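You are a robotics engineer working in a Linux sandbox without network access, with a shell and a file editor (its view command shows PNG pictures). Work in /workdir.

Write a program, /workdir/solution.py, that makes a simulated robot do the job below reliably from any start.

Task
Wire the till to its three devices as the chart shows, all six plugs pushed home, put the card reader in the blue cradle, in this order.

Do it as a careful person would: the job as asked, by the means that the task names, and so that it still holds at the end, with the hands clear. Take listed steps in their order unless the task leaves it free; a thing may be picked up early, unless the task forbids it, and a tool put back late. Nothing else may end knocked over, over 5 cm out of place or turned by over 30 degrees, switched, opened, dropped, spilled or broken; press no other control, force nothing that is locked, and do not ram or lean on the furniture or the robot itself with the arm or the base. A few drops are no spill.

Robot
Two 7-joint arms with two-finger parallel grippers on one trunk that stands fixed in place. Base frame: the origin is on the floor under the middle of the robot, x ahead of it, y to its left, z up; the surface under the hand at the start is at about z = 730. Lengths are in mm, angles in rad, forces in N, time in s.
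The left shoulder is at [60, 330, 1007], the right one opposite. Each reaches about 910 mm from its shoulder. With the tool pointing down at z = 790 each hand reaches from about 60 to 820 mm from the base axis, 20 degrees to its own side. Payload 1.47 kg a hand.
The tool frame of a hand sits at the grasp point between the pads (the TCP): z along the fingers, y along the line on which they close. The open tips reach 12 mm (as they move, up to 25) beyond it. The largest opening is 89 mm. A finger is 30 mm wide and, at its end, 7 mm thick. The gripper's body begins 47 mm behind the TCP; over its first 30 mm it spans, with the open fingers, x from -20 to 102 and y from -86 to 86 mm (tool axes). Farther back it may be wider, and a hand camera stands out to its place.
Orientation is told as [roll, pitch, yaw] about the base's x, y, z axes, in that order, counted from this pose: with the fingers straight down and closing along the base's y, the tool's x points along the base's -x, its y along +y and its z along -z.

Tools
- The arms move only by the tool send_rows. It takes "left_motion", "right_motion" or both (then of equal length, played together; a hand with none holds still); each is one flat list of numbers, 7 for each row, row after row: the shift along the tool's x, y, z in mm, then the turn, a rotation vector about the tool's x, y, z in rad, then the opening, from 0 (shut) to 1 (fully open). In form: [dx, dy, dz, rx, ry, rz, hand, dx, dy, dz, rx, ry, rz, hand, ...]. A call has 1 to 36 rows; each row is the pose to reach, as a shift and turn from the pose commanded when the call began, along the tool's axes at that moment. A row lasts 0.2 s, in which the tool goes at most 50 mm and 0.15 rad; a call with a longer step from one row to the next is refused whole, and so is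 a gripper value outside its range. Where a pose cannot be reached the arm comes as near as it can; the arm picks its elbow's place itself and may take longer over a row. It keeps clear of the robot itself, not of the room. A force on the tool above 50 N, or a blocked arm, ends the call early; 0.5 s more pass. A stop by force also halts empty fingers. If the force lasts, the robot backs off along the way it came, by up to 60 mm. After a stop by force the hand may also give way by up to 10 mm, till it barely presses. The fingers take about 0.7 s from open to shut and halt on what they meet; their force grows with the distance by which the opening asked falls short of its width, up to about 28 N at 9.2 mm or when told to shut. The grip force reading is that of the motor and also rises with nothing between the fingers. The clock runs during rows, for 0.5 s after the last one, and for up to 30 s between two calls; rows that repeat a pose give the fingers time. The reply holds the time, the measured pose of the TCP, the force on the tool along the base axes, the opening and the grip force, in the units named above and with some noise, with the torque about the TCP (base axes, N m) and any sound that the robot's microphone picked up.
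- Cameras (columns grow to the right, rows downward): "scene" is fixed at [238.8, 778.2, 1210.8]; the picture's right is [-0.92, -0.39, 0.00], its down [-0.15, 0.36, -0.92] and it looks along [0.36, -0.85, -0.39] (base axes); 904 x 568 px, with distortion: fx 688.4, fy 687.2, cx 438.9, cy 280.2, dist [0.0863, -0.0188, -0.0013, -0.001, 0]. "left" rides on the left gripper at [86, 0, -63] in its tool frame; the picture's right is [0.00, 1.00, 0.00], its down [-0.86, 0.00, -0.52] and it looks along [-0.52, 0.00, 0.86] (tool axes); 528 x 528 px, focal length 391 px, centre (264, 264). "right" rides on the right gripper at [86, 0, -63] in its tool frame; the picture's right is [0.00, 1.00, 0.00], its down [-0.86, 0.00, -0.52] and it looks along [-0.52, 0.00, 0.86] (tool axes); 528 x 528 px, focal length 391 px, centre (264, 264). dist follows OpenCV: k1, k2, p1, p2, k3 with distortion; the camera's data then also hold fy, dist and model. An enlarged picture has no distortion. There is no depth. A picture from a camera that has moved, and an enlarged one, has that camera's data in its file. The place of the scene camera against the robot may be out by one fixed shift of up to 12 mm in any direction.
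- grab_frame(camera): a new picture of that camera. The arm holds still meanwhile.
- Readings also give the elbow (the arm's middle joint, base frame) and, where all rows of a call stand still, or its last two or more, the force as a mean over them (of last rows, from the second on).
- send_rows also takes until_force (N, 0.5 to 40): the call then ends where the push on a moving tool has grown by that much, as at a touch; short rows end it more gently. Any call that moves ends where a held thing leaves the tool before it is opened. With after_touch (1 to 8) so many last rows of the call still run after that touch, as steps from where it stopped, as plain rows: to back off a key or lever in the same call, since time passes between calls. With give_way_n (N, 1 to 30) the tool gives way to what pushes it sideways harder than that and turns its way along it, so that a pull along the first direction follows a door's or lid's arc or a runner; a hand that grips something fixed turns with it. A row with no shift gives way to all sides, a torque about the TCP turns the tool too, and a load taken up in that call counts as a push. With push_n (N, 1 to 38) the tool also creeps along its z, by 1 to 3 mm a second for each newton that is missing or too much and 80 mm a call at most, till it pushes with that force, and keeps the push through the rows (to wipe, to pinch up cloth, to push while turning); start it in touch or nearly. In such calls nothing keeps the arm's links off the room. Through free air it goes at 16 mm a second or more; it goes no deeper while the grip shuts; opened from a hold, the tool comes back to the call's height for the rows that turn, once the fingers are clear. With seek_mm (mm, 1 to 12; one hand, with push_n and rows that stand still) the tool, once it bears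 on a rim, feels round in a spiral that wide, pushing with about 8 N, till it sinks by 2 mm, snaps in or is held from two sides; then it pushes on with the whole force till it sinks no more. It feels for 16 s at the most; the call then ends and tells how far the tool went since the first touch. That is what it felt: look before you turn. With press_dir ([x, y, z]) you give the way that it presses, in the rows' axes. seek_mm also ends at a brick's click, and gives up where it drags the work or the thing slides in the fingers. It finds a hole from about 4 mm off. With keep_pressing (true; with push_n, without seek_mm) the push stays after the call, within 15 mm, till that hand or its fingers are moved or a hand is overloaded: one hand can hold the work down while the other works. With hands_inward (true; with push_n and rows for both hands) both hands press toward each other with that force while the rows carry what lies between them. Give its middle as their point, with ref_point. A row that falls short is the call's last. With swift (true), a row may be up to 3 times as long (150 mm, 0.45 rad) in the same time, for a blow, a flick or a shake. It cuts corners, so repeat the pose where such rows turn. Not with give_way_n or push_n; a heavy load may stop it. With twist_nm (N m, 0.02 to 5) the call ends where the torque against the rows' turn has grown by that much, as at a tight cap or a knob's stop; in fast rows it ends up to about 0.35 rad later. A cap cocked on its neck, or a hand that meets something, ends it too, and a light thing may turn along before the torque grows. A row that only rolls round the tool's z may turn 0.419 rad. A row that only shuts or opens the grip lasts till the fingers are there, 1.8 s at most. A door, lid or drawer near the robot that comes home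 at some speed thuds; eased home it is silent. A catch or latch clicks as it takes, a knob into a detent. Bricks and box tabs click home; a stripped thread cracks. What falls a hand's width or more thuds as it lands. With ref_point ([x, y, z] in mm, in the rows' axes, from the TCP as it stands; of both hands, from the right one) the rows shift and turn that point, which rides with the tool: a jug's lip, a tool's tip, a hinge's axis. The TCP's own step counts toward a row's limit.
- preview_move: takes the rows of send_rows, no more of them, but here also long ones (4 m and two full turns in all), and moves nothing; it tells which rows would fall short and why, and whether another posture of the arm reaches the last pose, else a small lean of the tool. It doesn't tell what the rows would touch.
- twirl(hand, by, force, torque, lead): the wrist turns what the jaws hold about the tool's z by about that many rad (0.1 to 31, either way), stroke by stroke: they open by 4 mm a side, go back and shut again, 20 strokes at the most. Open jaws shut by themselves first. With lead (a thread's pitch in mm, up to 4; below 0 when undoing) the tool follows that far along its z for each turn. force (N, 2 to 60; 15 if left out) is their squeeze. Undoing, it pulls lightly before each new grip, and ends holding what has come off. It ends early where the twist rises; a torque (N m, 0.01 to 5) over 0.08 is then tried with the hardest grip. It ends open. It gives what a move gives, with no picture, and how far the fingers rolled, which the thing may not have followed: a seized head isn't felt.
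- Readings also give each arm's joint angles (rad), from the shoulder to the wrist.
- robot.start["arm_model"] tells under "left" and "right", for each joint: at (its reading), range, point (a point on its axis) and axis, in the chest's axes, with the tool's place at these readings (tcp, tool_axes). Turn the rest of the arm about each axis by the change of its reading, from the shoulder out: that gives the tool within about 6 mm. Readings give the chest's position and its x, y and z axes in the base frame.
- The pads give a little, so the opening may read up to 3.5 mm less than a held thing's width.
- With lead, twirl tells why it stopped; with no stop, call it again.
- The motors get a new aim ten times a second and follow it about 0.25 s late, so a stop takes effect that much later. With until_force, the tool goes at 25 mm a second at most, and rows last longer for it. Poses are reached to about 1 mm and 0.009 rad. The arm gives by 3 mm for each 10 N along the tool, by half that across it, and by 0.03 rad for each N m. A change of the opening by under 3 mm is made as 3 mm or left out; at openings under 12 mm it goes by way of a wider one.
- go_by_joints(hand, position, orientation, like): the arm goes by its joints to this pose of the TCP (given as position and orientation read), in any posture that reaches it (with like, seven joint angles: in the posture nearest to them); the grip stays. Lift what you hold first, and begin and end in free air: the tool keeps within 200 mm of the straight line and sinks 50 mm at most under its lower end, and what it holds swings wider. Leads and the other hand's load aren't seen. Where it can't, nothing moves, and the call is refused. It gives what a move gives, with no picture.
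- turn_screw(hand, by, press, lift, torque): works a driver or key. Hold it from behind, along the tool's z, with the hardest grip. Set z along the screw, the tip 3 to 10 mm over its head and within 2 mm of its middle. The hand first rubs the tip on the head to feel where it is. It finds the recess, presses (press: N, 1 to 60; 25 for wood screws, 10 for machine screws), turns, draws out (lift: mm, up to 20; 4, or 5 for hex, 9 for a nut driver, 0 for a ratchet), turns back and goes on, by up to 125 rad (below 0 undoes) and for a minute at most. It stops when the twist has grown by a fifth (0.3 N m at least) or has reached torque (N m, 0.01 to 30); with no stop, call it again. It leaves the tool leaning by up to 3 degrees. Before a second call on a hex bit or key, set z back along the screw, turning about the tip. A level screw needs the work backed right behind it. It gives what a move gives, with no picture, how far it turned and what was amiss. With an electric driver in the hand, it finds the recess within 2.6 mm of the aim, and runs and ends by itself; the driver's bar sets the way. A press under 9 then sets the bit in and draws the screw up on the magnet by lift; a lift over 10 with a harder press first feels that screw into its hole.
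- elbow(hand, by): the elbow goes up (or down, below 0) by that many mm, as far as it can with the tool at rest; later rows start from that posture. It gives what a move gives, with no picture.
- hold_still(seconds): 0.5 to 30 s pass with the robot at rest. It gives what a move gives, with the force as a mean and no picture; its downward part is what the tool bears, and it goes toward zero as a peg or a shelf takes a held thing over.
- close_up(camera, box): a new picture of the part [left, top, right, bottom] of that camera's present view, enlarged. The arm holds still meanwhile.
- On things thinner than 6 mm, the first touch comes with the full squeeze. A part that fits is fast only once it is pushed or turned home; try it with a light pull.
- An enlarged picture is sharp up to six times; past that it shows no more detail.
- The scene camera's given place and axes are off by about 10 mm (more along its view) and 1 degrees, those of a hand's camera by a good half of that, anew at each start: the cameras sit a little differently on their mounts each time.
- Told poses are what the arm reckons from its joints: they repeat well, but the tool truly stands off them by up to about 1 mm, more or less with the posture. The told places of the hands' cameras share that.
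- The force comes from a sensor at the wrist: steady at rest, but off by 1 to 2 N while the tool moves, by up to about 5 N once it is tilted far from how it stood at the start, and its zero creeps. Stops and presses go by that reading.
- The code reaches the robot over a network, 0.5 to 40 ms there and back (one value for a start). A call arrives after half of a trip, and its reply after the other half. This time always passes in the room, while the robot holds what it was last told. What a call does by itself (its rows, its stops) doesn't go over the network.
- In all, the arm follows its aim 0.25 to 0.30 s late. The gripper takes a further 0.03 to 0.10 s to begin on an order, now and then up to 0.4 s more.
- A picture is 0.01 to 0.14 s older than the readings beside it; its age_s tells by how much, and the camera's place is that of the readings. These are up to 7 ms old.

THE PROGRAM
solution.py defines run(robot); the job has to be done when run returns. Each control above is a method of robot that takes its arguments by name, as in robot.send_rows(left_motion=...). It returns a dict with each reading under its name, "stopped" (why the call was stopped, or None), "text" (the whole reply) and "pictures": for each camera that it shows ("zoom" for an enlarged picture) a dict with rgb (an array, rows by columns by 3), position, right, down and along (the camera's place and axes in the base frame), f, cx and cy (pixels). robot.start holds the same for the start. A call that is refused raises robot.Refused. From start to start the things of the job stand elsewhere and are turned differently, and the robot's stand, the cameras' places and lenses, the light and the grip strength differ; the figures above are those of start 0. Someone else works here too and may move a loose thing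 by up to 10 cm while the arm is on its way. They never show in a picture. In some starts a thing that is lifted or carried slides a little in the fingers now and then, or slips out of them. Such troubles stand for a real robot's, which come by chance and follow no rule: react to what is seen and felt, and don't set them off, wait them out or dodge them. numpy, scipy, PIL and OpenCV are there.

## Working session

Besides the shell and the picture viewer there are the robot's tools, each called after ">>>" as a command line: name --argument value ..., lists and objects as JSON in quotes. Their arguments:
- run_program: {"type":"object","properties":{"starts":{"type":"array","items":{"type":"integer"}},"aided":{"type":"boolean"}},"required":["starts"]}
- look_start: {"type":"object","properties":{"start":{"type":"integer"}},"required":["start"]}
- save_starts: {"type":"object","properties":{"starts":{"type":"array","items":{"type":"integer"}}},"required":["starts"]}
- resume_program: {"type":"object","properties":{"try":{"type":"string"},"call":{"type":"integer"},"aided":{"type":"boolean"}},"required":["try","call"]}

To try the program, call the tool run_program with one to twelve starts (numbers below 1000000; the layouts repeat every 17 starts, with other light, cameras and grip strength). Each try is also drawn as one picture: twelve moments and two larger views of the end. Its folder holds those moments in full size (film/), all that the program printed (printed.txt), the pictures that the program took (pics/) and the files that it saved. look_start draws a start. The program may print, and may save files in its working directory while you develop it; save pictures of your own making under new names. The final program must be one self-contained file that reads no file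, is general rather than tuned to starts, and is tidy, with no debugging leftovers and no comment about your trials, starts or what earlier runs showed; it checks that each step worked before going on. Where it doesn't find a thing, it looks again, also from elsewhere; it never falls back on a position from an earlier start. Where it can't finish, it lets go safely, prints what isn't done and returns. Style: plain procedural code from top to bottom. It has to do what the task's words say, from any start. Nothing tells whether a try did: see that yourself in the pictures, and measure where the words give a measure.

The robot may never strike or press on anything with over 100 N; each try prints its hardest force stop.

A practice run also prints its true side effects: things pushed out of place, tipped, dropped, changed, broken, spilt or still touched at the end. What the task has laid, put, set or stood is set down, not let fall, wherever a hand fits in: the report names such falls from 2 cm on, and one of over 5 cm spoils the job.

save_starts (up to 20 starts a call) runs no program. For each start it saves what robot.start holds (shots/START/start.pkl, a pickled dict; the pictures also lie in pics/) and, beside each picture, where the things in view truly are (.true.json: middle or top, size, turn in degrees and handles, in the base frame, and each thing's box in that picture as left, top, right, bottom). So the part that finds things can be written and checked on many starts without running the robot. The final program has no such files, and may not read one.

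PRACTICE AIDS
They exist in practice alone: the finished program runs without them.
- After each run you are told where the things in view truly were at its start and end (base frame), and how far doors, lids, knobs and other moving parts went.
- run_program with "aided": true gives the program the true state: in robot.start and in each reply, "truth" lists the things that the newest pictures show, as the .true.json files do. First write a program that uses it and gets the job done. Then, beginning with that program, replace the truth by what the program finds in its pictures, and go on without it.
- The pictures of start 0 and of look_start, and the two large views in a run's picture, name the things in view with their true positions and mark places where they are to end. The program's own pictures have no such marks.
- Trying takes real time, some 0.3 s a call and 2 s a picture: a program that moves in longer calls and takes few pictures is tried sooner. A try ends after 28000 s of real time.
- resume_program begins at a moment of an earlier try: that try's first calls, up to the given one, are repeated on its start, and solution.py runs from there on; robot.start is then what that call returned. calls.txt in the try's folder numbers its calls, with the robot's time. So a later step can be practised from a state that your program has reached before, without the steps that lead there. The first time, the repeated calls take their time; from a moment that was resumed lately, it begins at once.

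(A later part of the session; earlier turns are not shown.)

View /workdir/m.jpg

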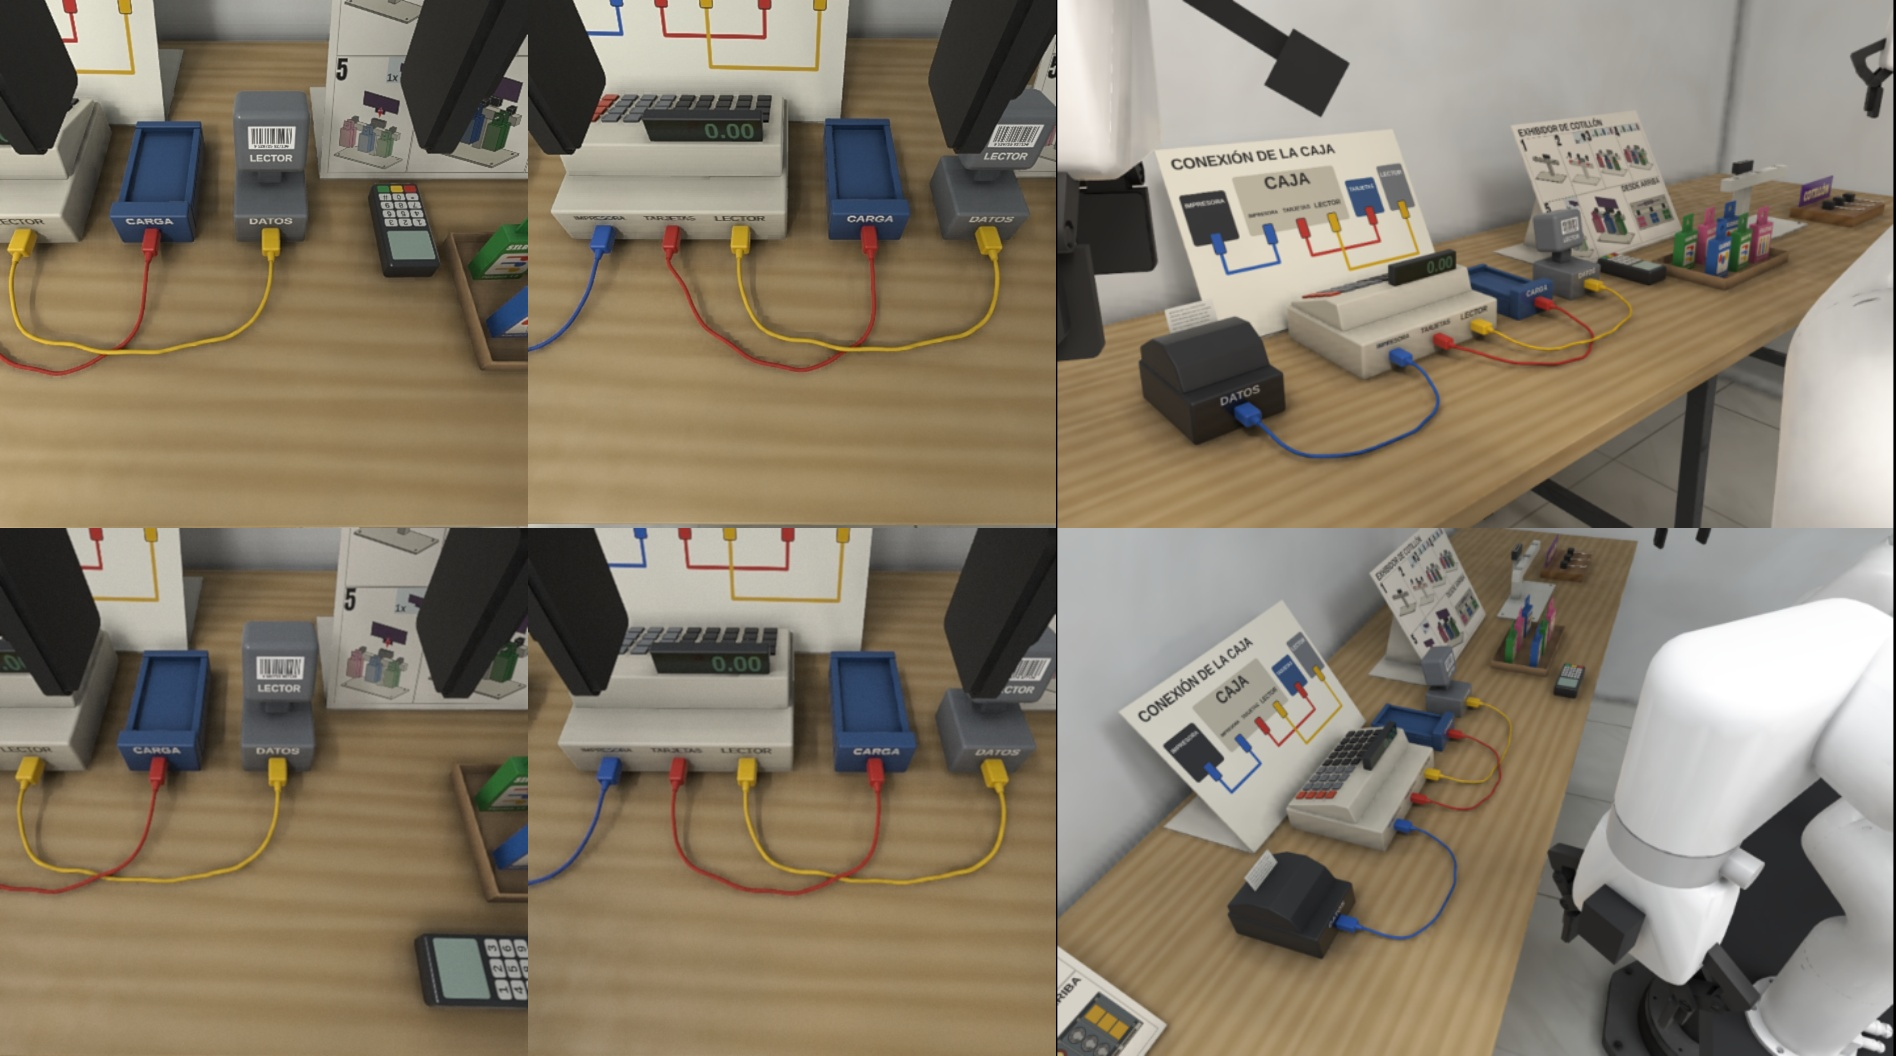

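```bash
cd /workdir && wc -l src/*.py && cat src/a_head.py && cat src/e_things.py
```

```text
  109 src/a_head.py
  139 src/b_arms.py
  116 src/c_camera.py
  123 src/d_sockets.py
  218 src/e_things.py
  209 src/f_scene.py
   95 src/g_a_grips.py
  184 src/g_b_order.py
   96 src/g_c_plugs.py
   87 src/g_d_reader.py
  418 src/h_do.py
   47 src/y_debug.py
 1841 total
"""Wire the till to its printer, cradle and scanner, then lay the card reader in the cradle.

Lengths are in mm, angles in rad, forces in N. A pose is a pair (position, axes), with the
axes as the columns of a matrix. Plugs and the reader have x along their length and z up.
"""
import functools
import itertools
import random

import cv2
import numpy as np
from scipy import ndimage, sparse, special
from scipy.optimize import least_squares
from scipy.spatial.transform import Rotation

# The leads as the chart shows them: the device each one serves, its plugs and its sockets.
LEADS = {
    "blue": {"device": "printer", "width": 19.0, "tip": 9.0, "cable": 347.0, "hole": (13.1, 5.6), "corner": 0.1},
    "red": {"device": "cradle", "width": 15.0, "tip": 10.0, "cable": 347.0, "hole": (6.5, 6.5), "corner": 3.25},
    "yellow": {"device": "scanner", "width": 19.0, "tip": 13.0, "cable": 381.0, "hole": (13.1, 9.0), "corner": 0.1},
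}
PLUG_LENGTH, PLUG_HEIGHT, PLUG_ROUNDING, SLEEVE_LENGTH, CABLE_HEIGHT = 30.0, 15.0, 3.3, 10.0, 4.0
# The devices stand in a row with their sockets toward the robot: mm to the left of the till's middle socket.
SOCKET_ROW = {("blue", "printer"): 290.0, ("blue", "till"): 75.0, ("red", "till"): 0.0,
              ("yellow", "till"): -75.0, ("red", "cradle"): -215.0, ("yellow", "scanner"): -345.0}
SOCKETS = [socket for colour in LEADS for socket in SOCKET_ROW if socket[0] == colour]
SOCKET_HEIGHT, SOCKET_RIM = 24.0, 0.75
READER_SIZE = np.array([118.0, 56.0, 28.0])
# The room the devices take, from the table under the till's middle socket: depth, left, height (from, to).
DEVICE_BOXES = [
    (0, 200, -112, 112, 0, 49), (33, 200, -108, 108, 0, 133),                                   # till
    (0, 150, 235, 345, 0, 49), (28, 150, 237, 343, 0, 130),                                     # printer
    (0, 22, -258, -172, 0, 50), (0, 165, -257, -173, 0, 38), (154, 165, -257, -173, 0, 43),     # cradle
    (0, 92, -384, -306, 0, 47), (31, 97, -379, -311, 0, 141),                                   # scanner
]
# The goods at both ends of the free stretch of counter, and the chart behind it.
BORDER_BOXES = [(-200, 60, -800, -543, 0, 45), (-150, 0, -800, -576, 0, 115),
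                (-270, 200, 590, 800, 0, 70), (190, 330, -230, 260, 0, 270)]
FREE_STRETCH = np.array([[-262.0, -545.0], [130.0, 590.0]])
POCKET = np.array([88.0, 0.0, 6.0])  # the floor of the cradle's pocket, from its socket

X, Y, Z = np.eye(3)
TOOL_DOWN = np.diag([-1.0, 1.0, -1.0])
SIDE = {"left": 1, "right": -1}
FULL_OPENING = 89.0
TRAVEL_HEIGHT = 225.0
MOST_STRAIN = 1.0
HOVER = 90.0
CARRY_FORCE, PUSH_FORCE = 5.5, 31.0
MAP_STEP = 2.0
CAMERA_PLACE = np.array([86.2, 0.0, -63.3])
CAMERA_AXES = np.array([[0, 1, 0], [-0.8556, 0, -0.5177], [-0.5177, 0, 0.8556]]).T
# Straight pieces of one open finger's outline in the tool frame; the other is its mirror image.
FINGER_EDGES = np.array([
    [[9.0, 44.4, 10.85], [-10.0, 44.4, 10.85]],
    [[-14.32, 44.4, 6.0], [-14.32, 44.4, -14.0]],
    [[15.4, 51.6, 10.0], [15.4, 51.6, 0.0]],
    [[15.4, 47.0, 11.0], [15.4, 49.5, 11.0]],
])

state = {}


# ---------------------------------------------------------------- geometry

def turned(yaw, pitch=0.0, roll=0.0):
    return Rotation.from_euler("xyz", [roll, pitch, yaw]).as_matrix()


def tool_axes(yaw, lean=0.0):
    """Fingers down, closing across the heading `yaw`, their tips leaning ahead by `lean`."""
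    return turned(yaw, -lean) @ TOOL_DOWN


def heading(direction):
    return float(np.arctan2(direction[1], direction[0]))


def unit(vectors):
    return vectors / (np.linalg.norm(vectors, axis=-1, keepdims=True) + 1e-9)


def compose(outer, inner):
    return outer[0] + outer[1] @ inner[0], outer[1] @ inner[1]


def inverse(pose):
    return -pose[1].T @ pose[0], pose[1].T


def shifted(pose, shift):
    return pose[0] + shift, pose[1]


def nudged(pose, step):
    """The pose after a shift and a turn along its own axes."""
    return compose(pose, (step[:3], cv2.Rodrigues(step[3:6])[0]))


def angle_between(axes, other):
    return float(np.linalg.norm(cv2.Rodrigues(axes.T @ other)[0]))


def box_distance(points, half, rounding=0.0):
    """Signed distance of points from a rounded box about the origin."""
    outside = np.abs(points) - half + rounding
    return np.linalg.norm(np.maximum(outside, 0), axis=-1) + np.minimum(outside.max(axis=-1), 0) - rounding


# ---------------------------------------------------------------- plugs, cables and the reader

def table_grid(low, high, step, height):
    """Points on a level plane; rows run along x, columns along y."""
    xs, ys = np.arange(low[0], high[0], step), np.arange(low[1], high[1], step)
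    return np.stack(np.broadcast_arrays(xs[:, None], ys[None, :], state["table"] + height), axis=-1)


def balanced(view):
    """Red, green and blue of a picture as shares of the table's own colour."""
    if "balanced" not in view:
        view["balanced"] = cv2.GaussianBlur(view["rgb"], (0, 0), 0.6) / state["wood"][view["hand"]]
    return np.moveaxis(view["balanced"], 2, 0)


def tint(view, colour):
    """How much of a lead's colour each pixel holds, and which pixels have that colour."""
    red, green, blue = balanced(view)
    if colour == "yellow":
        return green - blue, (green - blue > 0.3 * green + 0.04) & (green > 0.72 * red)
    if colour == "red":
        return red - green, (red - green > 0.3 * red + 0.03) & (blue < 0.85 * red)
    return blue - 1.25 * red, blue - 2.3 * red > 0.08


def plug_distance(colour, local):
    """Signed distance from a plug's body with its sleeve and the start of its cable."""
    body = box_distance(local, np.array([PLUG_LENGTH, LEADS[colour]["width"], PLUG_HEIGHT]) / 2, PLUG_ROUNDING)
    behind, off_axis = -local[..., 0] - PLUG_LENGTH / 2, np.hypot(local[..., 1], local[..., 2])
    sleeve = np.maximum(off_axis - 4.1 + 0.12 * behind, np.maximum(-behind, behind - SLEEVE_LENGTH))
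    cable = np.maximum(off_axis - 2.0, np.maximum(-behind, behind - 2 * SLEEVE_LENGTH))
    return np.minimum(body, np.minimum(sleeve, cable))


def passing(colour, pose, origin, directions):
    """How far each ray passes from the plug's surface, and at which point in the plug's own frame."""
    origin, directions = (origin - pose[0]) @ pose[1], directions @ pose[1]
    nearest = (np.array([-5.0, 0, 0]) - origin) @ directions.T
    points = origin + (nearest[:, None] + np.arange(-24.0, 25.0))[..., None] * directions[:, None]
    distances = plug_distance(colour, points)
    return distances.min(axis=1), points[np.arange(len(points)), distances.argmin(axis=1)]


def colour_edges(view, colour, middle):
    """Outline, to a part of a pixel, of what has a lead's colour near this point."""
    strength, mask = tint(view, colour)
    per_mm = view["f"] / np.linalg.norm(middle - camera_pose(view)[0])
    near = np.hypot(*(np.indices(mask.shape) - pixels(view, middle)[::-1, None, None])) < 20 * per_mm
    if not (mask & near).any():
        return None
    full = np.percentile(strength[mask & near], 70)
    mask = (strength > 0.4 * full) & cv2.dilate(mask.astype(np.uint8), np.ones((7, 7))).astype(bool)
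    outlines = cv2.findContours(mask.astype(np.uint8), cv2.RETR_LIST, cv2.CHAIN_APPROX_NONE)[0]
    spots = np.concatenate([outline[:, 0] for outline in outlines if len(outline) > 15] + [np.zeros((0, 2), int)])
    spots = spots[(np.linalg.norm(spots - pixels(view, middle), axis=1) < 40 * per_mm) & in_picture(view, spots, 5)]
    spots = spots[::len(spots) // 400 + 1]
    if len(spots) < 20:
        return None
    smooth = cv2.GaussianBlur(mask.astype(np.float32), (0, 0), 1.5)
    inward = unit(np.stack(np.gradient(smooth)[::-1], axis=-1)[spots[:, 1], spots[:, 0]])
    steps = np.linspace(-1, 1, 17) * np.clip(0.7 * per_mm, 2.0, 4.0)
    rise = np.gradient(sample(strength.astype(np.float32), spots[:, None] + steps[:, None] * inward[:, None]), axis=1)
    weights = np.maximum(rise - 0.4 * rise.max(axis=1, keepdims=True), 0) + 1e-9
    sharp = rise.sum(axis=1) > 0.4 * full
    return (spots + (weights @ steps / weights.sum(axis=1))[:, None] * inward)[sharp] if sharp.sum() > 20 else None


def fit_plug(view, colour, guess, spread, flanks=True):
    """A plug's pose from its outline, and the share of the outline that was seen.

    The columns of `spread` are the shifts and turns, in the plug's axes, by which the guess may be out.
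    The flanks are left out where the fingers shade them.
    """
    spots = colour_edges(view, colour, guess[0])
    if spots is None:
        return guess, 0.0
    origin, directions = camera_pose(view)[0], rays(view, spots)
    pixel = np.linalg.norm(guess[0] - origin) / view["f"]
    fine = 0.1 + 0.35 * pixel
    step = np.zeros(6)
    for gate in (6.0, 3.0, 0.5 + 2 * fine):
        gap, local = passing(colour, nudged(guess, spread @ step), origin, directions)
        used = (np.abs(gap) < gate) & (local[:, 0] > -PLUG_LENGTH / 2 - SLEEVE_LENGTH - 1)
        used &= flanks | (np.abs(local[:, 1]) < LEADS[colour]["width"] / 2 - PLUG_ROUNDING)
        if used.sum() < 15:
            return guess, 0.0
        weight = np.sqrt(30 / used.sum()) / fine

        def misfit(trial):
            gaps = passing(colour, nudged(guess, spread @ trial), origin, directions[used])[0]
            return np.r_[weight * gaps / (1 + (3 * gaps / gate) ** 2) ** 0.25, trial]

        step = least_squares(misfit, step, xtol=1e-3, ftol=1e-3, max_nfev=20).x
    pose = nudged(guess, spread @ step)
    gap, local = passing(colour, pose, origin, directions)
    on_body = spots[(np.abs(gap) < 2.5 * fine) & (local[:, 0] > -PLUG_LENGTH / 2)] - pixels(view, pose[0])
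    sectors = np.floor(np.arctan2(on_body[:, 1], on_body[:, 0]) / np.pi * 10)
    return pose, len(np.unique(sectors)) / 20


def aim_plug(view, colour, middle):
    """The way a plug lying near this point points: its sleeve and cable are behind it, nothing is ahead."""
    half = LEADS[colour]["width"] / 2
    inside = [(x, y, 1) for x in (-12, 0, 12) for y in (2.5 - half, half - 2.5)] + [(x, 0, 2) for x in (-19, -23, -27, -31)]
    outside = [(x, y, -1) for x in (-10, 0, 10) for y in (-half - 6, half + 6)] + [(25, y, -1) for y in (-5, 0, 5)]
    probes = np.array(inside + outside + [(-26, -9, -1), (-26, 9, -1)], float)
    mask = cv2.GaussianBlur(tint(view, colour)[1].astype(np.float32), (0, 0), 0.7)
    poses = [(middle + [dx, dy, 0], axes) for axes in map(turned, np.radians(np.arange(-180, 180, 10)))
             for dx in (-4, -2, 0, 2, 4) for dy in (-4, -2, 0, 2, 4)]
    points = np.array([place + (probes * [1, 1, 0]) @ axes.T for place, axes in poses])
    scores = sample(mask, pixels(view, points)) @ probes[:, 2]
    return poses[scores.argmax()], scores.max() / probes[:, 2].clip(0).sum()


def hidden(view, points, boxes, margin):
    """Which points lie in or behind one of the boxes, as the camera sees them."""
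    covered = np.zeros(view["rgb"].shape[:2], np.uint8)
    for pose, half in boxes:
        corners = pose[0] + (np.array(list(itertools.product((-1, 1), repeat=3))) * (half + margin)) @ pose[1].T
        cv2.fillConvexPoly(covered, cv2.convexHull(np.clip(pixels(view, corners), -9999, 9999).astype(np.int32)), 1)
    return sample(covered, pixels(view, points)) > 0


def find_plugs(view, colour, low, high, covers):
    """All plugs of a colour that lie on this part of the table, the plainest first."""
    grid = table_grid(low, high, 1.0, PLUG_HEIGHT / 2)
    mask = (sample(tint(view, colour)[1].astype(np.float32), pixels(view, grid)) > 0.5) & ~hidden(view, grid, covers, 1.0)
    depth = cv2.distanceTransform(cv2.morphologyEx(mask.astype(np.uint8), cv2.MORPH_CLOSE, np.ones((7, 7))), cv2.DIST_L2, 5)
    cores, count = ndimage.label(depth > 5.0)
    found = []
    for label in range(1, count + 1):
        core = cores == label
        if 15 < core.sum() < 1200:
            guess, shape = aim_plug(view, colour, grid[core].mean(axis=0))
            if shape > 0.4:
                pose, seen = fit_plug(view, colour, guess, np.diag([4, 4, 1.0, 0.03, 0.05, 0.25]))
                if seen > 0.4 and shape + seen > 1.1:
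                    found.append({"colour": colour, "pose": pose, "score": shape + seen})
    return sorted(found, key=lambda plug: -plug["score"])


def reader_layers(along, across, blur):
    """Shares of screen, white keys, coloured keys and casing on the reader's top."""
    def patch(x, y, half):
        return special.ndtr(-box_distance(np.stack([along - x, across - y], axis=-1), np.array(half), 2.0) / blur)

    columns = (-15.8, 0.0, 15.8)
    screen = patch(31.8, 0.0, (18.6, 22.8))
    white = sum(patch(x, y, (5.5, 7.1)) for x in (1.5, -10.9, -23.3, -35.7) for y in columns)
    coloured = [patch(-48.1, y, (5.5, 7.1)) for y in columns]
    return np.stack([screen, white, *coloured, 1 - screen - white - sum(coloured)], axis=-1)


def fit_reader(view, guess, spread):
    """The reader's pose from the pattern on its top, and how well that pattern matches under any even glare."""
    along, across = (axis.ravel() for axis in np.meshgrid(np.arange(-56, 56.1, 1.0), np.arange(-25, 25.1, 1.0)))
    local = np.c_[along, across, np.full(len(along), READER_SIZE[2] / 2)]
    shown = in_picture(view, pixels(view, guess[0] + local @ guess[1].T), 12)
    if shown.mean() < 0.4:
        return guess, 0.0
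    along, across, local = along[shown], across[shown], local[shown]
    glare = np.linalg.qr(np.c_[np.vander(along / 56, 3), across])[0]
    sight = (guess[0] - camera_pose(view)[0]) @ guess[1]
    pixel = np.linalg.norm(sight) / view["f"]
    step = np.zeros(6)
    for blur in (3.0, 1.5, 0.7):
        grey = cv2.GaussianBlur(view["grey"], (0, 0), blur / pixel * abs(unit(sight)[2]))
        basis = np.linalg.qr(np.c_[glare, reader_layers(along, across, np.hypot(blur, pixel))[:, :-1]])[0]

        def misfit(trial):
            place, axes = nudged(guess, trial * spread)
            spots = pixels(view, place + local @ axes.T)
            values = ndimage.map_coordinates(grey, spots.T[::-1], order=1, mode="nearest", output=float)
            contrast = np.linalg.norm(values - glare @ (glare.T @ values)) + 100
            return np.r_[(values - basis @ (basis.T @ values)) / contrast, 0.02 * trial]

        step = least_squares(misfit, step, xtol=1e-3, ftol=1e-4, max_nfev=20).x
    return nudged(guess, step * spread), 1 - np.linalg.norm(misfit(step)[:-6])


def place_reader(view, low, high, floor):
    """Where the reader's top fits best on this part of the table, lying `floor` over it, and how well."""
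    step = 2.0
    grid = table_grid(low, high, step, floor + READER_SIZE[2])
    top = sample(cv2.GaussianBlur(view["grey"], (0, 0), 1.0), pixels(view, grid))
    offsets = np.stack(np.meshgrid(*2 * [np.arange(-32, 33) * step], indexing="ij"), axis=-1)
    best_score, guess = 0.0, None
    for yaw in np.radians(np.arange(-180, 180, 6)):
        local = offsets @ turned(yaw)[:2, :2]
        on_top = np.all(np.abs(local) < READER_SIZE[:2] / 2 - 1, axis=-1).astype(np.float32)
        look = reader_layers(local[..., 0], local[..., 1], 1.5) @ [0.8, 0.9, 0.4, 0.7, 0.4, 0.0]
        kernel = (look - look[on_top > 0].mean()) * on_top
        total, squares = cv2.filter2D(top, -1, on_top), cv2.filter2D(top * top, -1, on_top)
        spread = np.sqrt(np.maximum(squares - total ** 2 / on_top.sum(), 0) + 100 * on_top.sum())
        scores = cv2.filter2D(top, -1, kernel / np.linalg.norm(kernel)) / spread
        if scores.max() > best_score:
            best_score = scores.max()
            guess = grid[np.unravel_index(scores.argmax(), scores.shape)] - READER_SIZE[2] / 2 * Z, turned(yaw)
    if best_score < 0.55:
        return guess, 0.0
    pose, match = fit_reader(view, guess, np.array([4, 4, 5, 0.06, 0.06, 0.1]))
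    print('reader', pose[0].round(1), round(heading(pose[1][:, 0]), 2), pose[1][:2, 2].round(2), floor, round(best_score, 2), round(match, 2))  #D
    return pose, match


def find_reader(views, low, high, floors):
    """The reader lying face up on this part of the table, or on something there; or None."""
    best, best_match = None, 0.35
    for floor, view in itertools.product(floors, sorted(views, key=lambda view: view["told"][0][1])):
        y = view["told"][0][1]
        pose, match = place_reader(view, (low[0], max(y - 320, low[1])), (high[0], min(y + 320, high[1])), floor)
        if match > best_match:
            best, best_match = pose, match
        if match > 0.48:
            break
    return best
```

```bash
cd /workdir && cat src/h_do.py
```

```text
# ---------------------------------------------------------------- handling

def over_table(hand, opening):
    """Height of the fingertips' lowest corner over the table."""
    place, axes = tool_pose(hand)
    return (place + axes[:, 2] * finger_reach(opening))[2] - 15 * abs(axes[2, 0]) - state["table"]


def lower(hand, depth, force=3.0):
    """Go gently down by `depth` at most; tells whether something was touched."""
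    goal = shifted(tool_pose(hand), -depth * Z)
    if depth > 14 and not move(hand, shifted(goal, 10 * Z), step=5.0, until_force=force + 1):
        return True
    move(hand, goal, step=1.5, until_force=force)
    return bool(state["reply"]["stopped"])


def let_go(hand, opening):
    """Open the fingers and draw them off the way they came."""
    set_fingers(hand, opening)
    move(hand, backed(tool_pose(hand), 20), step=5.0, until_force=8.0)
    move(hand, backed(tool_pose(hand), 50))
    state["load"] = None


def set_down(hand, opening):
    """Lower what the hand holds until it rests, and let go."""
    if grip_width(hand) > 2:
        lower(hand, max(over_table(hand, grip_width(hand)), 0) + 3)
    let_go(hand, opening)


def hover(grip):
    """Bring the hand over its grip with the fingers ready, and take a picture."""
    hand, above = grip["hand"], backed(grip["tool"], HOVER)
    if not (travel(hand, above, grip["wrist"]) or move(hand, above)):
        return None
    return look(hand)


def reaimed(grip, pose):
    """The same grip on a thing that has been seen more exactly, or None if it has been moved."""
    along, height, lean, flip = grip["style"]
    tool = grip_pose(pose, grip["width"], along, height, lean, flip)
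    print('  reaim', (tool[0] - grip['tool'][0]).round(1), round(angle_between(tool[1], grip['tool'][1]), 3))  #D
    if np.linalg.norm(tool[0] - grip["tool"][0]) > 10 or angle_between(tool[1], grip["tool"][1]) > 0.3:
        return None
    return dict(grip, tool=tool, hold=compose(inverse(tool), level(pose)))


def reach_down(grip):
    """Bring the open fingers down round a thing; a low grip takes its height from a touch of the table."""
    hand, height = grip["hand"], grip["style"][1]
    move(hand, backed(grip["tool"], HOVER - 25), opening=grip["opening"], rest=2)
    move(hand, backed(grip["tool"], 35), step=20.0)
    if not move(hand, backed(grip["tool"], 7), step=5.0, until_force=4.0):
        return False
    if height > CABLE_HEIGHT:
        return move(hand, grip["tool"], step=2.0, until_force=4.0) or tool_pose(hand)[0][2] < grip["tool"][0][2] + 2.5
    move(hand, shifted(grip["tool"], 4 * Z), step=2.0, until_force=4.0)
    touched = lower(hand, over_table(hand, grip["opening"]) + 3.5)
    error = over_table(hand, grip["opening"])
    print('  touch', touched, round(error + state['table'], 1))  #D
    if touched and abs(state["table"] + error - state["origin"][2] - 0.5) < 3:
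        state["table"] += error
    move(hand, shifted(tool_pose(hand), (height + 0.8) * Z))
    return error < 6


def take_plug(plug, grip):
    """Pick a plug up by its sides; gives the grip as it turned out, or None."""
    colour, view = plug["colour"], hover(grip)
    if view is None:
        return None
    pose, seen = fit_plug(view, colour, plug["pose"], np.diag([4, 4, 0.2, 0.03, 0.05, 0.15]))
    if plug["socket"] in state["ajar"]:
        pose = pose[0], plug["pose"][1]
    check_truth(colour + ' plug', pose, seen)  #D
    grip = reaimed(grip, pose) if seen > 0.4 else None
    if grip is None:
        return None
    hand = grip["hand"]
    if reach_down(grip):
        state["load"] = grip
        width = set_fingers(hand, 0.0)
        print('  width', width)  #D
        if width > grip["width"] + 1.2 and over_table(hand, width) < CABLE_HEIGHT:
            set_fingers(hand, grip["opening"])
            move(hand, shifted(tool_pose(hand), 4.5 * Z))
            width = set_fingers(hand, 0.0)
        if -3.0 < width - grip["width"] < 1.2:
            if grip["style"][1] < CABLE_HEIGHT:
                pose = shifted(pose, along_sight(view, pose[0], state["table"] + PLUG_HEIGHT / 2))
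            grip["hold"] = compose(inverse(tool_pose(hand)), level(pose))
            return grip
    let_go(hand, grip["opening"])
    return None


def still_held(grip):
    return abs(grip_width(grip["hand"]) - grip["width"] + 1) < 3


def held_pose(grip):
    return compose(tool_pose(grip["hand"]), grip["hold"])


def carry(grip, poses, step=25.0):
    """Take the held thing through these poses, stopping if it catches or slips out."""
    for pose in poses:
        goal = holding(grip, pose)
        if not (move(grip["hand"], goal, step=step, until_force=CARRY_FORCE) and still_held(grip)):
            return False
    return True


def way_to(grip, goal, height, back):
    """Poses that lift the held thing to `height`, keep it `back` from the devices and end over the goal."""
    start, limit = held_pose(grip), state["origin"][0] - back
    up = np.array([start[0][0], start[0][1], state["table"] + height])
    poses = [(up, start[1])]
    if up[0] > limit + 5:
        poses.append((np.r_[limit, up[1:]], start[1]))
    return poses + [(np.array([min(goal[0][0], limit), goal[0][1], up[2]]), goal[1])]


def see_in_hand(grip, colour, view):
    """Measure how the plug has slid or tipped between the fingers; tells whether it was seen."""
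    tool, (place, axes) = tool_pose(grip["hand"]), grip["hold"]
    expected = compose(tool, (place * [1, 0, 1], axes))
    sight = unit((expected[0] - camera_pose(view)[0]) @ expected[1])
    spread = np.diag([0.0, 0.3, 0.0, 0.01, 0.2, 0.01])
    spread[:3, 0], spread[:3, 2] = 5.0 * np.cross(sight, Y), 0.2 * sight
    pose, seen = fit_plug(view, colour, expected, spread, flanks=False)
    print('  in hand', (pose[0] - expected[0]).round(2), cv2.Rodrigues(expected[1].T @ pose[1])[0].ravel().round(3), seen)  #D
    if seen > 0.25:
        grip["hold"] = compose(inverse(tool), pose if angle_between(pose[1], expected[1]) > 0.045 else (pose[0], expected[1]))
    return seen > 0.25


def creep(hand, shift):
    """A small step on from the pose last commanded; gives the force on the tool afterwards."""
    row = [*(tool_pose(hand)[1].T @ shift).tolist(), 0.0, 0.0, 0.0, state["opening"][hand] / FULL_OPENING]
    return np.array(act("send_rows", **{hand + "_motion": row})[hand + "_ft_force"])


def press(grip, socket):
    """Step the plug ahead, giving way sideways, until it has snapped home or will go no farther.

    Tells whether it is in the hole at all, and not just bearing on the face beside it.
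    """
    hand, home = grip["hand"], seated_pose(socket)[0]
    free, load, heard, touch = creep(hand, 0 * X), np.zeros(3), len(state["heard"]), np.inf
    for _ in range(40):
        load = creep(hand, np.r_[1.0, np.clip(0.12 * load[1:], -0.5, 0.5)]) - free
        depth = (held_pose(grip)[0] - home)[0]
        touch = min(touch, depth) if -load[0] > 2 else np.inf if -load[0] < 1 else touch
        snapped = "snap" in state["heard"][heard:]
        entered = snapped or socket in state["ajar"] or depth - touch > 2
        print('  press', (held_pose(grip)[0] - home).round(1), load.round(1), 'SNAP' * snapped, cv2.Rodrigues(held_pose(grip)[1])[0].ravel().round(3))  #D
        if -load[0] > (14 if snapped else PUSH_FORCE if entered else 11.5) or depth > 9 or not still_held(grip):
            break
    creep(hand, 0.16 * load[0] * X)
    if snapped:
        state["snapped"].add(socket)
    return entered


def line_up(grip, socket):
    """Hold the plug before its socket and measure both in one picture; tells whether the push can follow."""
    hand, colour = grip["hand"], socket[0]
    if not carry(grip, [shifted(seated_pose(socket), np.array([-LEADS[colour]["tip"] - 29, 0, -1.5]))], step=5.0):
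        return False
    view = look(hand, held_pose(grip)[0] + 8 * X, 70.0)
    seen = see_in_hand(grip, colour, view)
    place = find_socket([view], colour, state["sockets"][socket], 1.5)
    show_in_hand(view, grip, colour, place)  #D
    if place is not None:
        print('  socket slid', (0.7 * along_sight(view, place, state["table"] + SOCKET_HEIGHT)).round(2))  #D
        state["sockets"][socket] = place + 0.7 * along_sight(view, place, state["table"] + SOCKET_HEIGHT)
        state["origin"][0] += 0.4 * (state["sockets"][socket] - state["origin"])[0]
    return seen and clearance([holding(grip, seated_pose(socket))], grip["width"], fixed_boxes(DEVICE_BOXES)) > 2


def push_home(grip, socket):
    """Feel for the hole round where it was seen and push the plug in; tells whether it went in."""
    hand, tip, home = grip["hand"], LEADS[socket[0]]["tip"], seated_pose(socket)
    move(hand, holding(grip, shifted(home, -(tip + 12) * X)), step=4.0, until_force=CARRY_FORCE)
    for across, up in ((0, 0), (0, 0), (0, 1.8), (0, -1.8), (1.7, 0), (-1.7, 0), (0, 3.6), (0, -3.6)):
        for gap in (7.0, 5.0, 3.0):
            move(hand, holding(grip, shifted(home, np.array([-tip - gap, across, up]))), step=2.0)
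        print('  try', socket, across, up)  #D
        if press(grip, socket):
            return True
        # The face tells how far ahead the plug really is; a picture's error lies along the line of sight.
        error = (held_pose(grip)[0] - home[0])[0] + tip - 1
        grip["hold"] = compose(inverse(tool_pose(hand)), shifted(held_pose(grip), np.clip(error, -6, 6) * np.array([-1, 0, 0.5])))
        print('  face error', round(error, 1))  #D
        move(hand, shifted(tool_pose(hand), -7 * X), step=2.0, until_force=25.0)
        if not still_held(grip):
            break
    return False


def leave_in_socket(grip, socket):
    let_go(grip["hand"], grip["width"] + 16)
    return note_socket(grip["hand"], socket)


def insert_plug(plan):
    socket = plan["thing"]["socket"]
    grip = take_plug(plan["thing"], plan["grip"])
    if grip is None:
        return False
    if socket in state["ajar"]:
        press(grip, socket)
        if socket in state["snapped"]:
            return leave_in_socket(grip, socket)
        if not move(grip["hand"], holding(grip, shifted(seated_pose(socket), -40 * X)), step=2.0, until_force=25.0):
            return leave_in_socket(grip, socket)
        state["seated"].discard(socket)
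        del state["ajar"][socket]
    if carry(grip, way_to(grip, shifted(seated_pose(socket), -60 * X), 48.0, 75.0)) and line_up(grip, socket) and push_home(grip, socket):
        return leave_in_socket(grip, socket)
    if still_held(grip) and held_pose(grip)[0][0] > state["origin"][0] - 100:
        carry(grip, [shifted(held_pose(grip), (state["origin"][0] - 110 - held_pose(grip)[0][0]) * X)])
    set_down(grip["hand"], grip["opening"])
    return False


def shift_plug(plan):
    grip = take_plug(plan["thing"], plan["grip"])
    if grip is None:
        return False
    arrived = carry(grip, way_to(grip, plan["spot"], 42.0, 75.0))
    set_down(grip["hand"], grip["opening"])
    return arrived


def pull_plug(plan):
    grip, colour = plan["grip"], plan["thing"]["colour"]
    pose = compose(grip["tool"], grip["hold"])
    view = hover(grip)
    if view is None:
        return False
    points = patch(pose, (-12, 12), (-9, 9), 1.0)
    cable = points[sample(tint(view, colour)[1].astype(np.float32), pixels(view, points[None]))[0] > 0.5]
    grip = reaimed(grip, (cable.mean(axis=0), pose[1])) if len(cable) > 40 else None
    if grip is None:
        return False
    hand, drawn = grip["hand"], False
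    if reach_down(grip):
        state["load"] = grip
        if 0.5 < set_fingers(hand, 0.0) < 6:
            start = shifted(tool_pose(hand), 4 * Z)
            drawn = move(hand, start) and move(hand, shifted(start, plan["spot"][0] - plan["thing"]["pose"][0]), step=5.0, until_force=CARRY_FORCE)
    let_go(hand, grip["opening"])
    return drawn


def take_reader(reader, grip):
    """Pick the reader up by its sides; gives the grip as it turned out, or None."""
    view = hover(grip)
    if view is None:
        return None
    pose, match = fit_reader(view, reader["pose"], np.array([4, 4, 3, 0.06, 0.06, 0.1]))
    check_truth('card reader', pose, match)  #D
    grip = reaimed(grip, pose) if match > 0.3 else None
    if grip is None:
        return None
    hand = grip["hand"]
    if reach_down(grip):
        state["load"] = grip
        set_fingers(hand, 0.0)
        if still_held(grip):
            grip["hold"] = compose(inverse(tool_pose(hand)), pose)
            return grip
    let_go(hand, grip["opening"])
    return None


def see_reader_in_hand(grip):
    """Measure how the reader has slid or tipped between the fingers, if its top can be made out."""
    view, best_match = look(grip["hand"]), 0.33
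    expected = held_pose(grip)
    for slide, drop, pitch in itertools.product((0.0, -9.0, 9.0), (0.0, -7.0), (0.0, -0.2, 0.2, -0.4, 0.4)):
        pose, match = fit_reader(view, nudged(expected, np.array([slide, 0, drop, 0, pitch, 0])), np.array([6, 1, 3, 0.02, 0.1, 0.02]))
        print('  reader in hand', (pose[0] - expected[0]).round(1), cv2.Rodrigues(expected[1].T @ pose[1])[0].ravel().round(3), round(match, 2))  #D
        if match > best_match:
            grip["hold"], best_match = compose(inverse(tool_pose(grip["hand"])), pose), match
        if match > 0.42:
            break


def put_back(grip, pose):
    """Return the reader to where it was taken from, over the cables and plugs, and set it down."""
    if still_held(grip):
        height = max(held_pose(grip)[0][2] + 5 - state["table"], READER_SIZE[2] / 2 + 37)
        if carry(grip, way_to(grip, level(pose), height, 77.0)):
            carry(grip, [(np.r_[pose[0][:2], state["table"] + height], level(pose)[1])])
    set_down(grip["hand"], grip["opening"])


def shift_reader(plan):
    grip = take_reader(plan["thing"], plan["grip"])
    if grip is None:
        return False
    rise = max(plan["thing"]["pose"][0][2] - plan["spot"][0][2], 0.0) + 20
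    arrived = carry(grip, way_to(grip, plan["spot"], READER_SIZE[2] / 2 + rise, 75.0) + [shifted(plan["spot"], 20 * Z)])
    set_down(grip["hand"], grip["opening"])
    return arrived


def lies_in_cradle(hand):
    """Whether the reader is seen lying flat on the floor of the cradle's pocket."""
    floor = state["sockets"]["red", "cradle"] + POCKET
    travel(hand, looking_at(floor + 28 * Z, 250, 0.8, 0.0))
    pose = find_reader([look(hand)], floor[:2] - 90, floor[:2] + 90, [floor[2] - state["table"]])
    if pose is None:
        return False
    offset = pose[0] - floor - READER_SIZE[2] / 2 * Z
    print('  in cradle?', offset.round(1), pose[1][:, 2].round(3))  #D
    return bool(np.all(np.abs(offset) < [10, 7, 4]) and pose[1][2, 2] > np.cos(0.07))


def lay_in_pocket(grip, pocket):
    """Lower the reader from over the pocket, lined up anew if it bears on the rim; tells whether it got down."""
    for _ in range(3):
        see_reader_in_hand(grip)
        if not carry(grip, [shifted(pocket, 23 * Z)]):
            break
        lower(grip["hand"], 27.0)
        print('  lowered', (held_pose(grip)[0] - pocket[0]).round(1))  #D
        if held_pose(grip)[0][2] < pocket[0][2] + 4.5:
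            return True
        carry(grip, [shifted(pocket, 27 * Z)])
    return False


def cradle_reader(plan):
    grip = take_reader(plan["thing"], plan["grip"])
    if grip is None:
        return False
    start, pocket = held_pose(grip), pocket_pose(grip)
    over = shifted(pocket, 27 * Z)
    if np.linalg.norm(start[0] - pocket[0]) < 50:
        arrived = carry(grip, [(np.r_[start[0][:2], max(over[0][2], start[0][2] + 5)], start[1]), over])
    else:
        before = shifted(over, -165 * X)
        arrived = carry(grip, way_to(grip, before, max(start[0][2] - state["table"] + 15, READER_SIZE[2] / 2 + 37), 77.0))
        if arrived:
            see_reader_in_hand(grip)
            arrived = carry(grip, [before, over])
    if arrived and lay_in_pocket(grip, pocket):
        let_go(grip["hand"], READER_SIZE[1] + 14)
        state["stowed"] = lies_in_cradle(grip["hand"])
    else:
        put_back(grip, start)
    return state["stowed"]


# ---------------------------------------------------------------- the job

def perform(plan):
    """Carry out a plan and remember a failure. If a plug was heard to come out, all are due for a look and a push."""
    print('DO', plan['do'].__name__, plan['thing'].get('colour', ''), plan['thing'].get('socket', ''), plan['grip']['hand'], np.round(plan['grip']['style'], 2), plan['thing']['pose'][0].round(), plan['spot'][0].round() if 'spot' in plan else '', 'call', state['calls'])  #D
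    done = plan["do"](plan)
    print('RESULT', done)  #D
    if not done:
        state["setbacks"].append((compose(plan["grip"]["tool"], plan["grip"]["hold"])[0], plan["grip"]["hand"]))
    if "spot" in plan:
        state["shifts"].append(plan["thing"].get("socket"))
    if "pop" in state["heard"]:
        inspect(state["seated"])
        state["ajar"] = {socket: seated_pose(socket) for socket in state["seated"]} | state["ajar"]
    state["heard"] = ""


def not_home():
    return [socket for socket in SOCKETS if socket not in state["seated"] or socket in state["ajar"]]


def work():
    """Look, plan one step and do it, until a last look shows the job done or nothing more can be tried."""
    idle = 0
    for _ in range(45):
        scene = survey()
        if (state["stowed"] and not not_home()) or idle == 2:
            return
        plan = plan_wiring(scene) if not_home() else plan_stowing(scene)
        idle = 0 if plan else idle + 1
        if plan:
            perform(plan)


def run(robot):
    state.clear()
    state.update(robot=robot, reply=robot.start, opening=dict.fromkeys(SIDE, FULL_OPENING), table=730.0, busy="left",
                 camera_fix={}, lens={}, wood={}, seated=set(), snapped=set(), ajar={}, stowed=False, heard="",
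                 setbacks=[], shifts=[], series=[], load=None)
    start_debug()  #D
    try:
        if find_devices():
            work()
        else:
            print("Not done: the till's sockets were not found.")
    except robot.Refused as refusal:
        print("The robot refused a move:", refusal)
        if state["load"]:
            set_down(state["load"]["hand"], state["load"]["opening"])
    for hand in SIDE:
        rest(hand)
    for colour, device in not_home():
        print(f"Not done: the {colour} plug is not home in the {device}.")
    if not state["stowed"]:
        print("Not done: the card reader is not in its cradle.")
    elif not not_home():
        print("The till is wired and the card reader lies in its cradle.")
```

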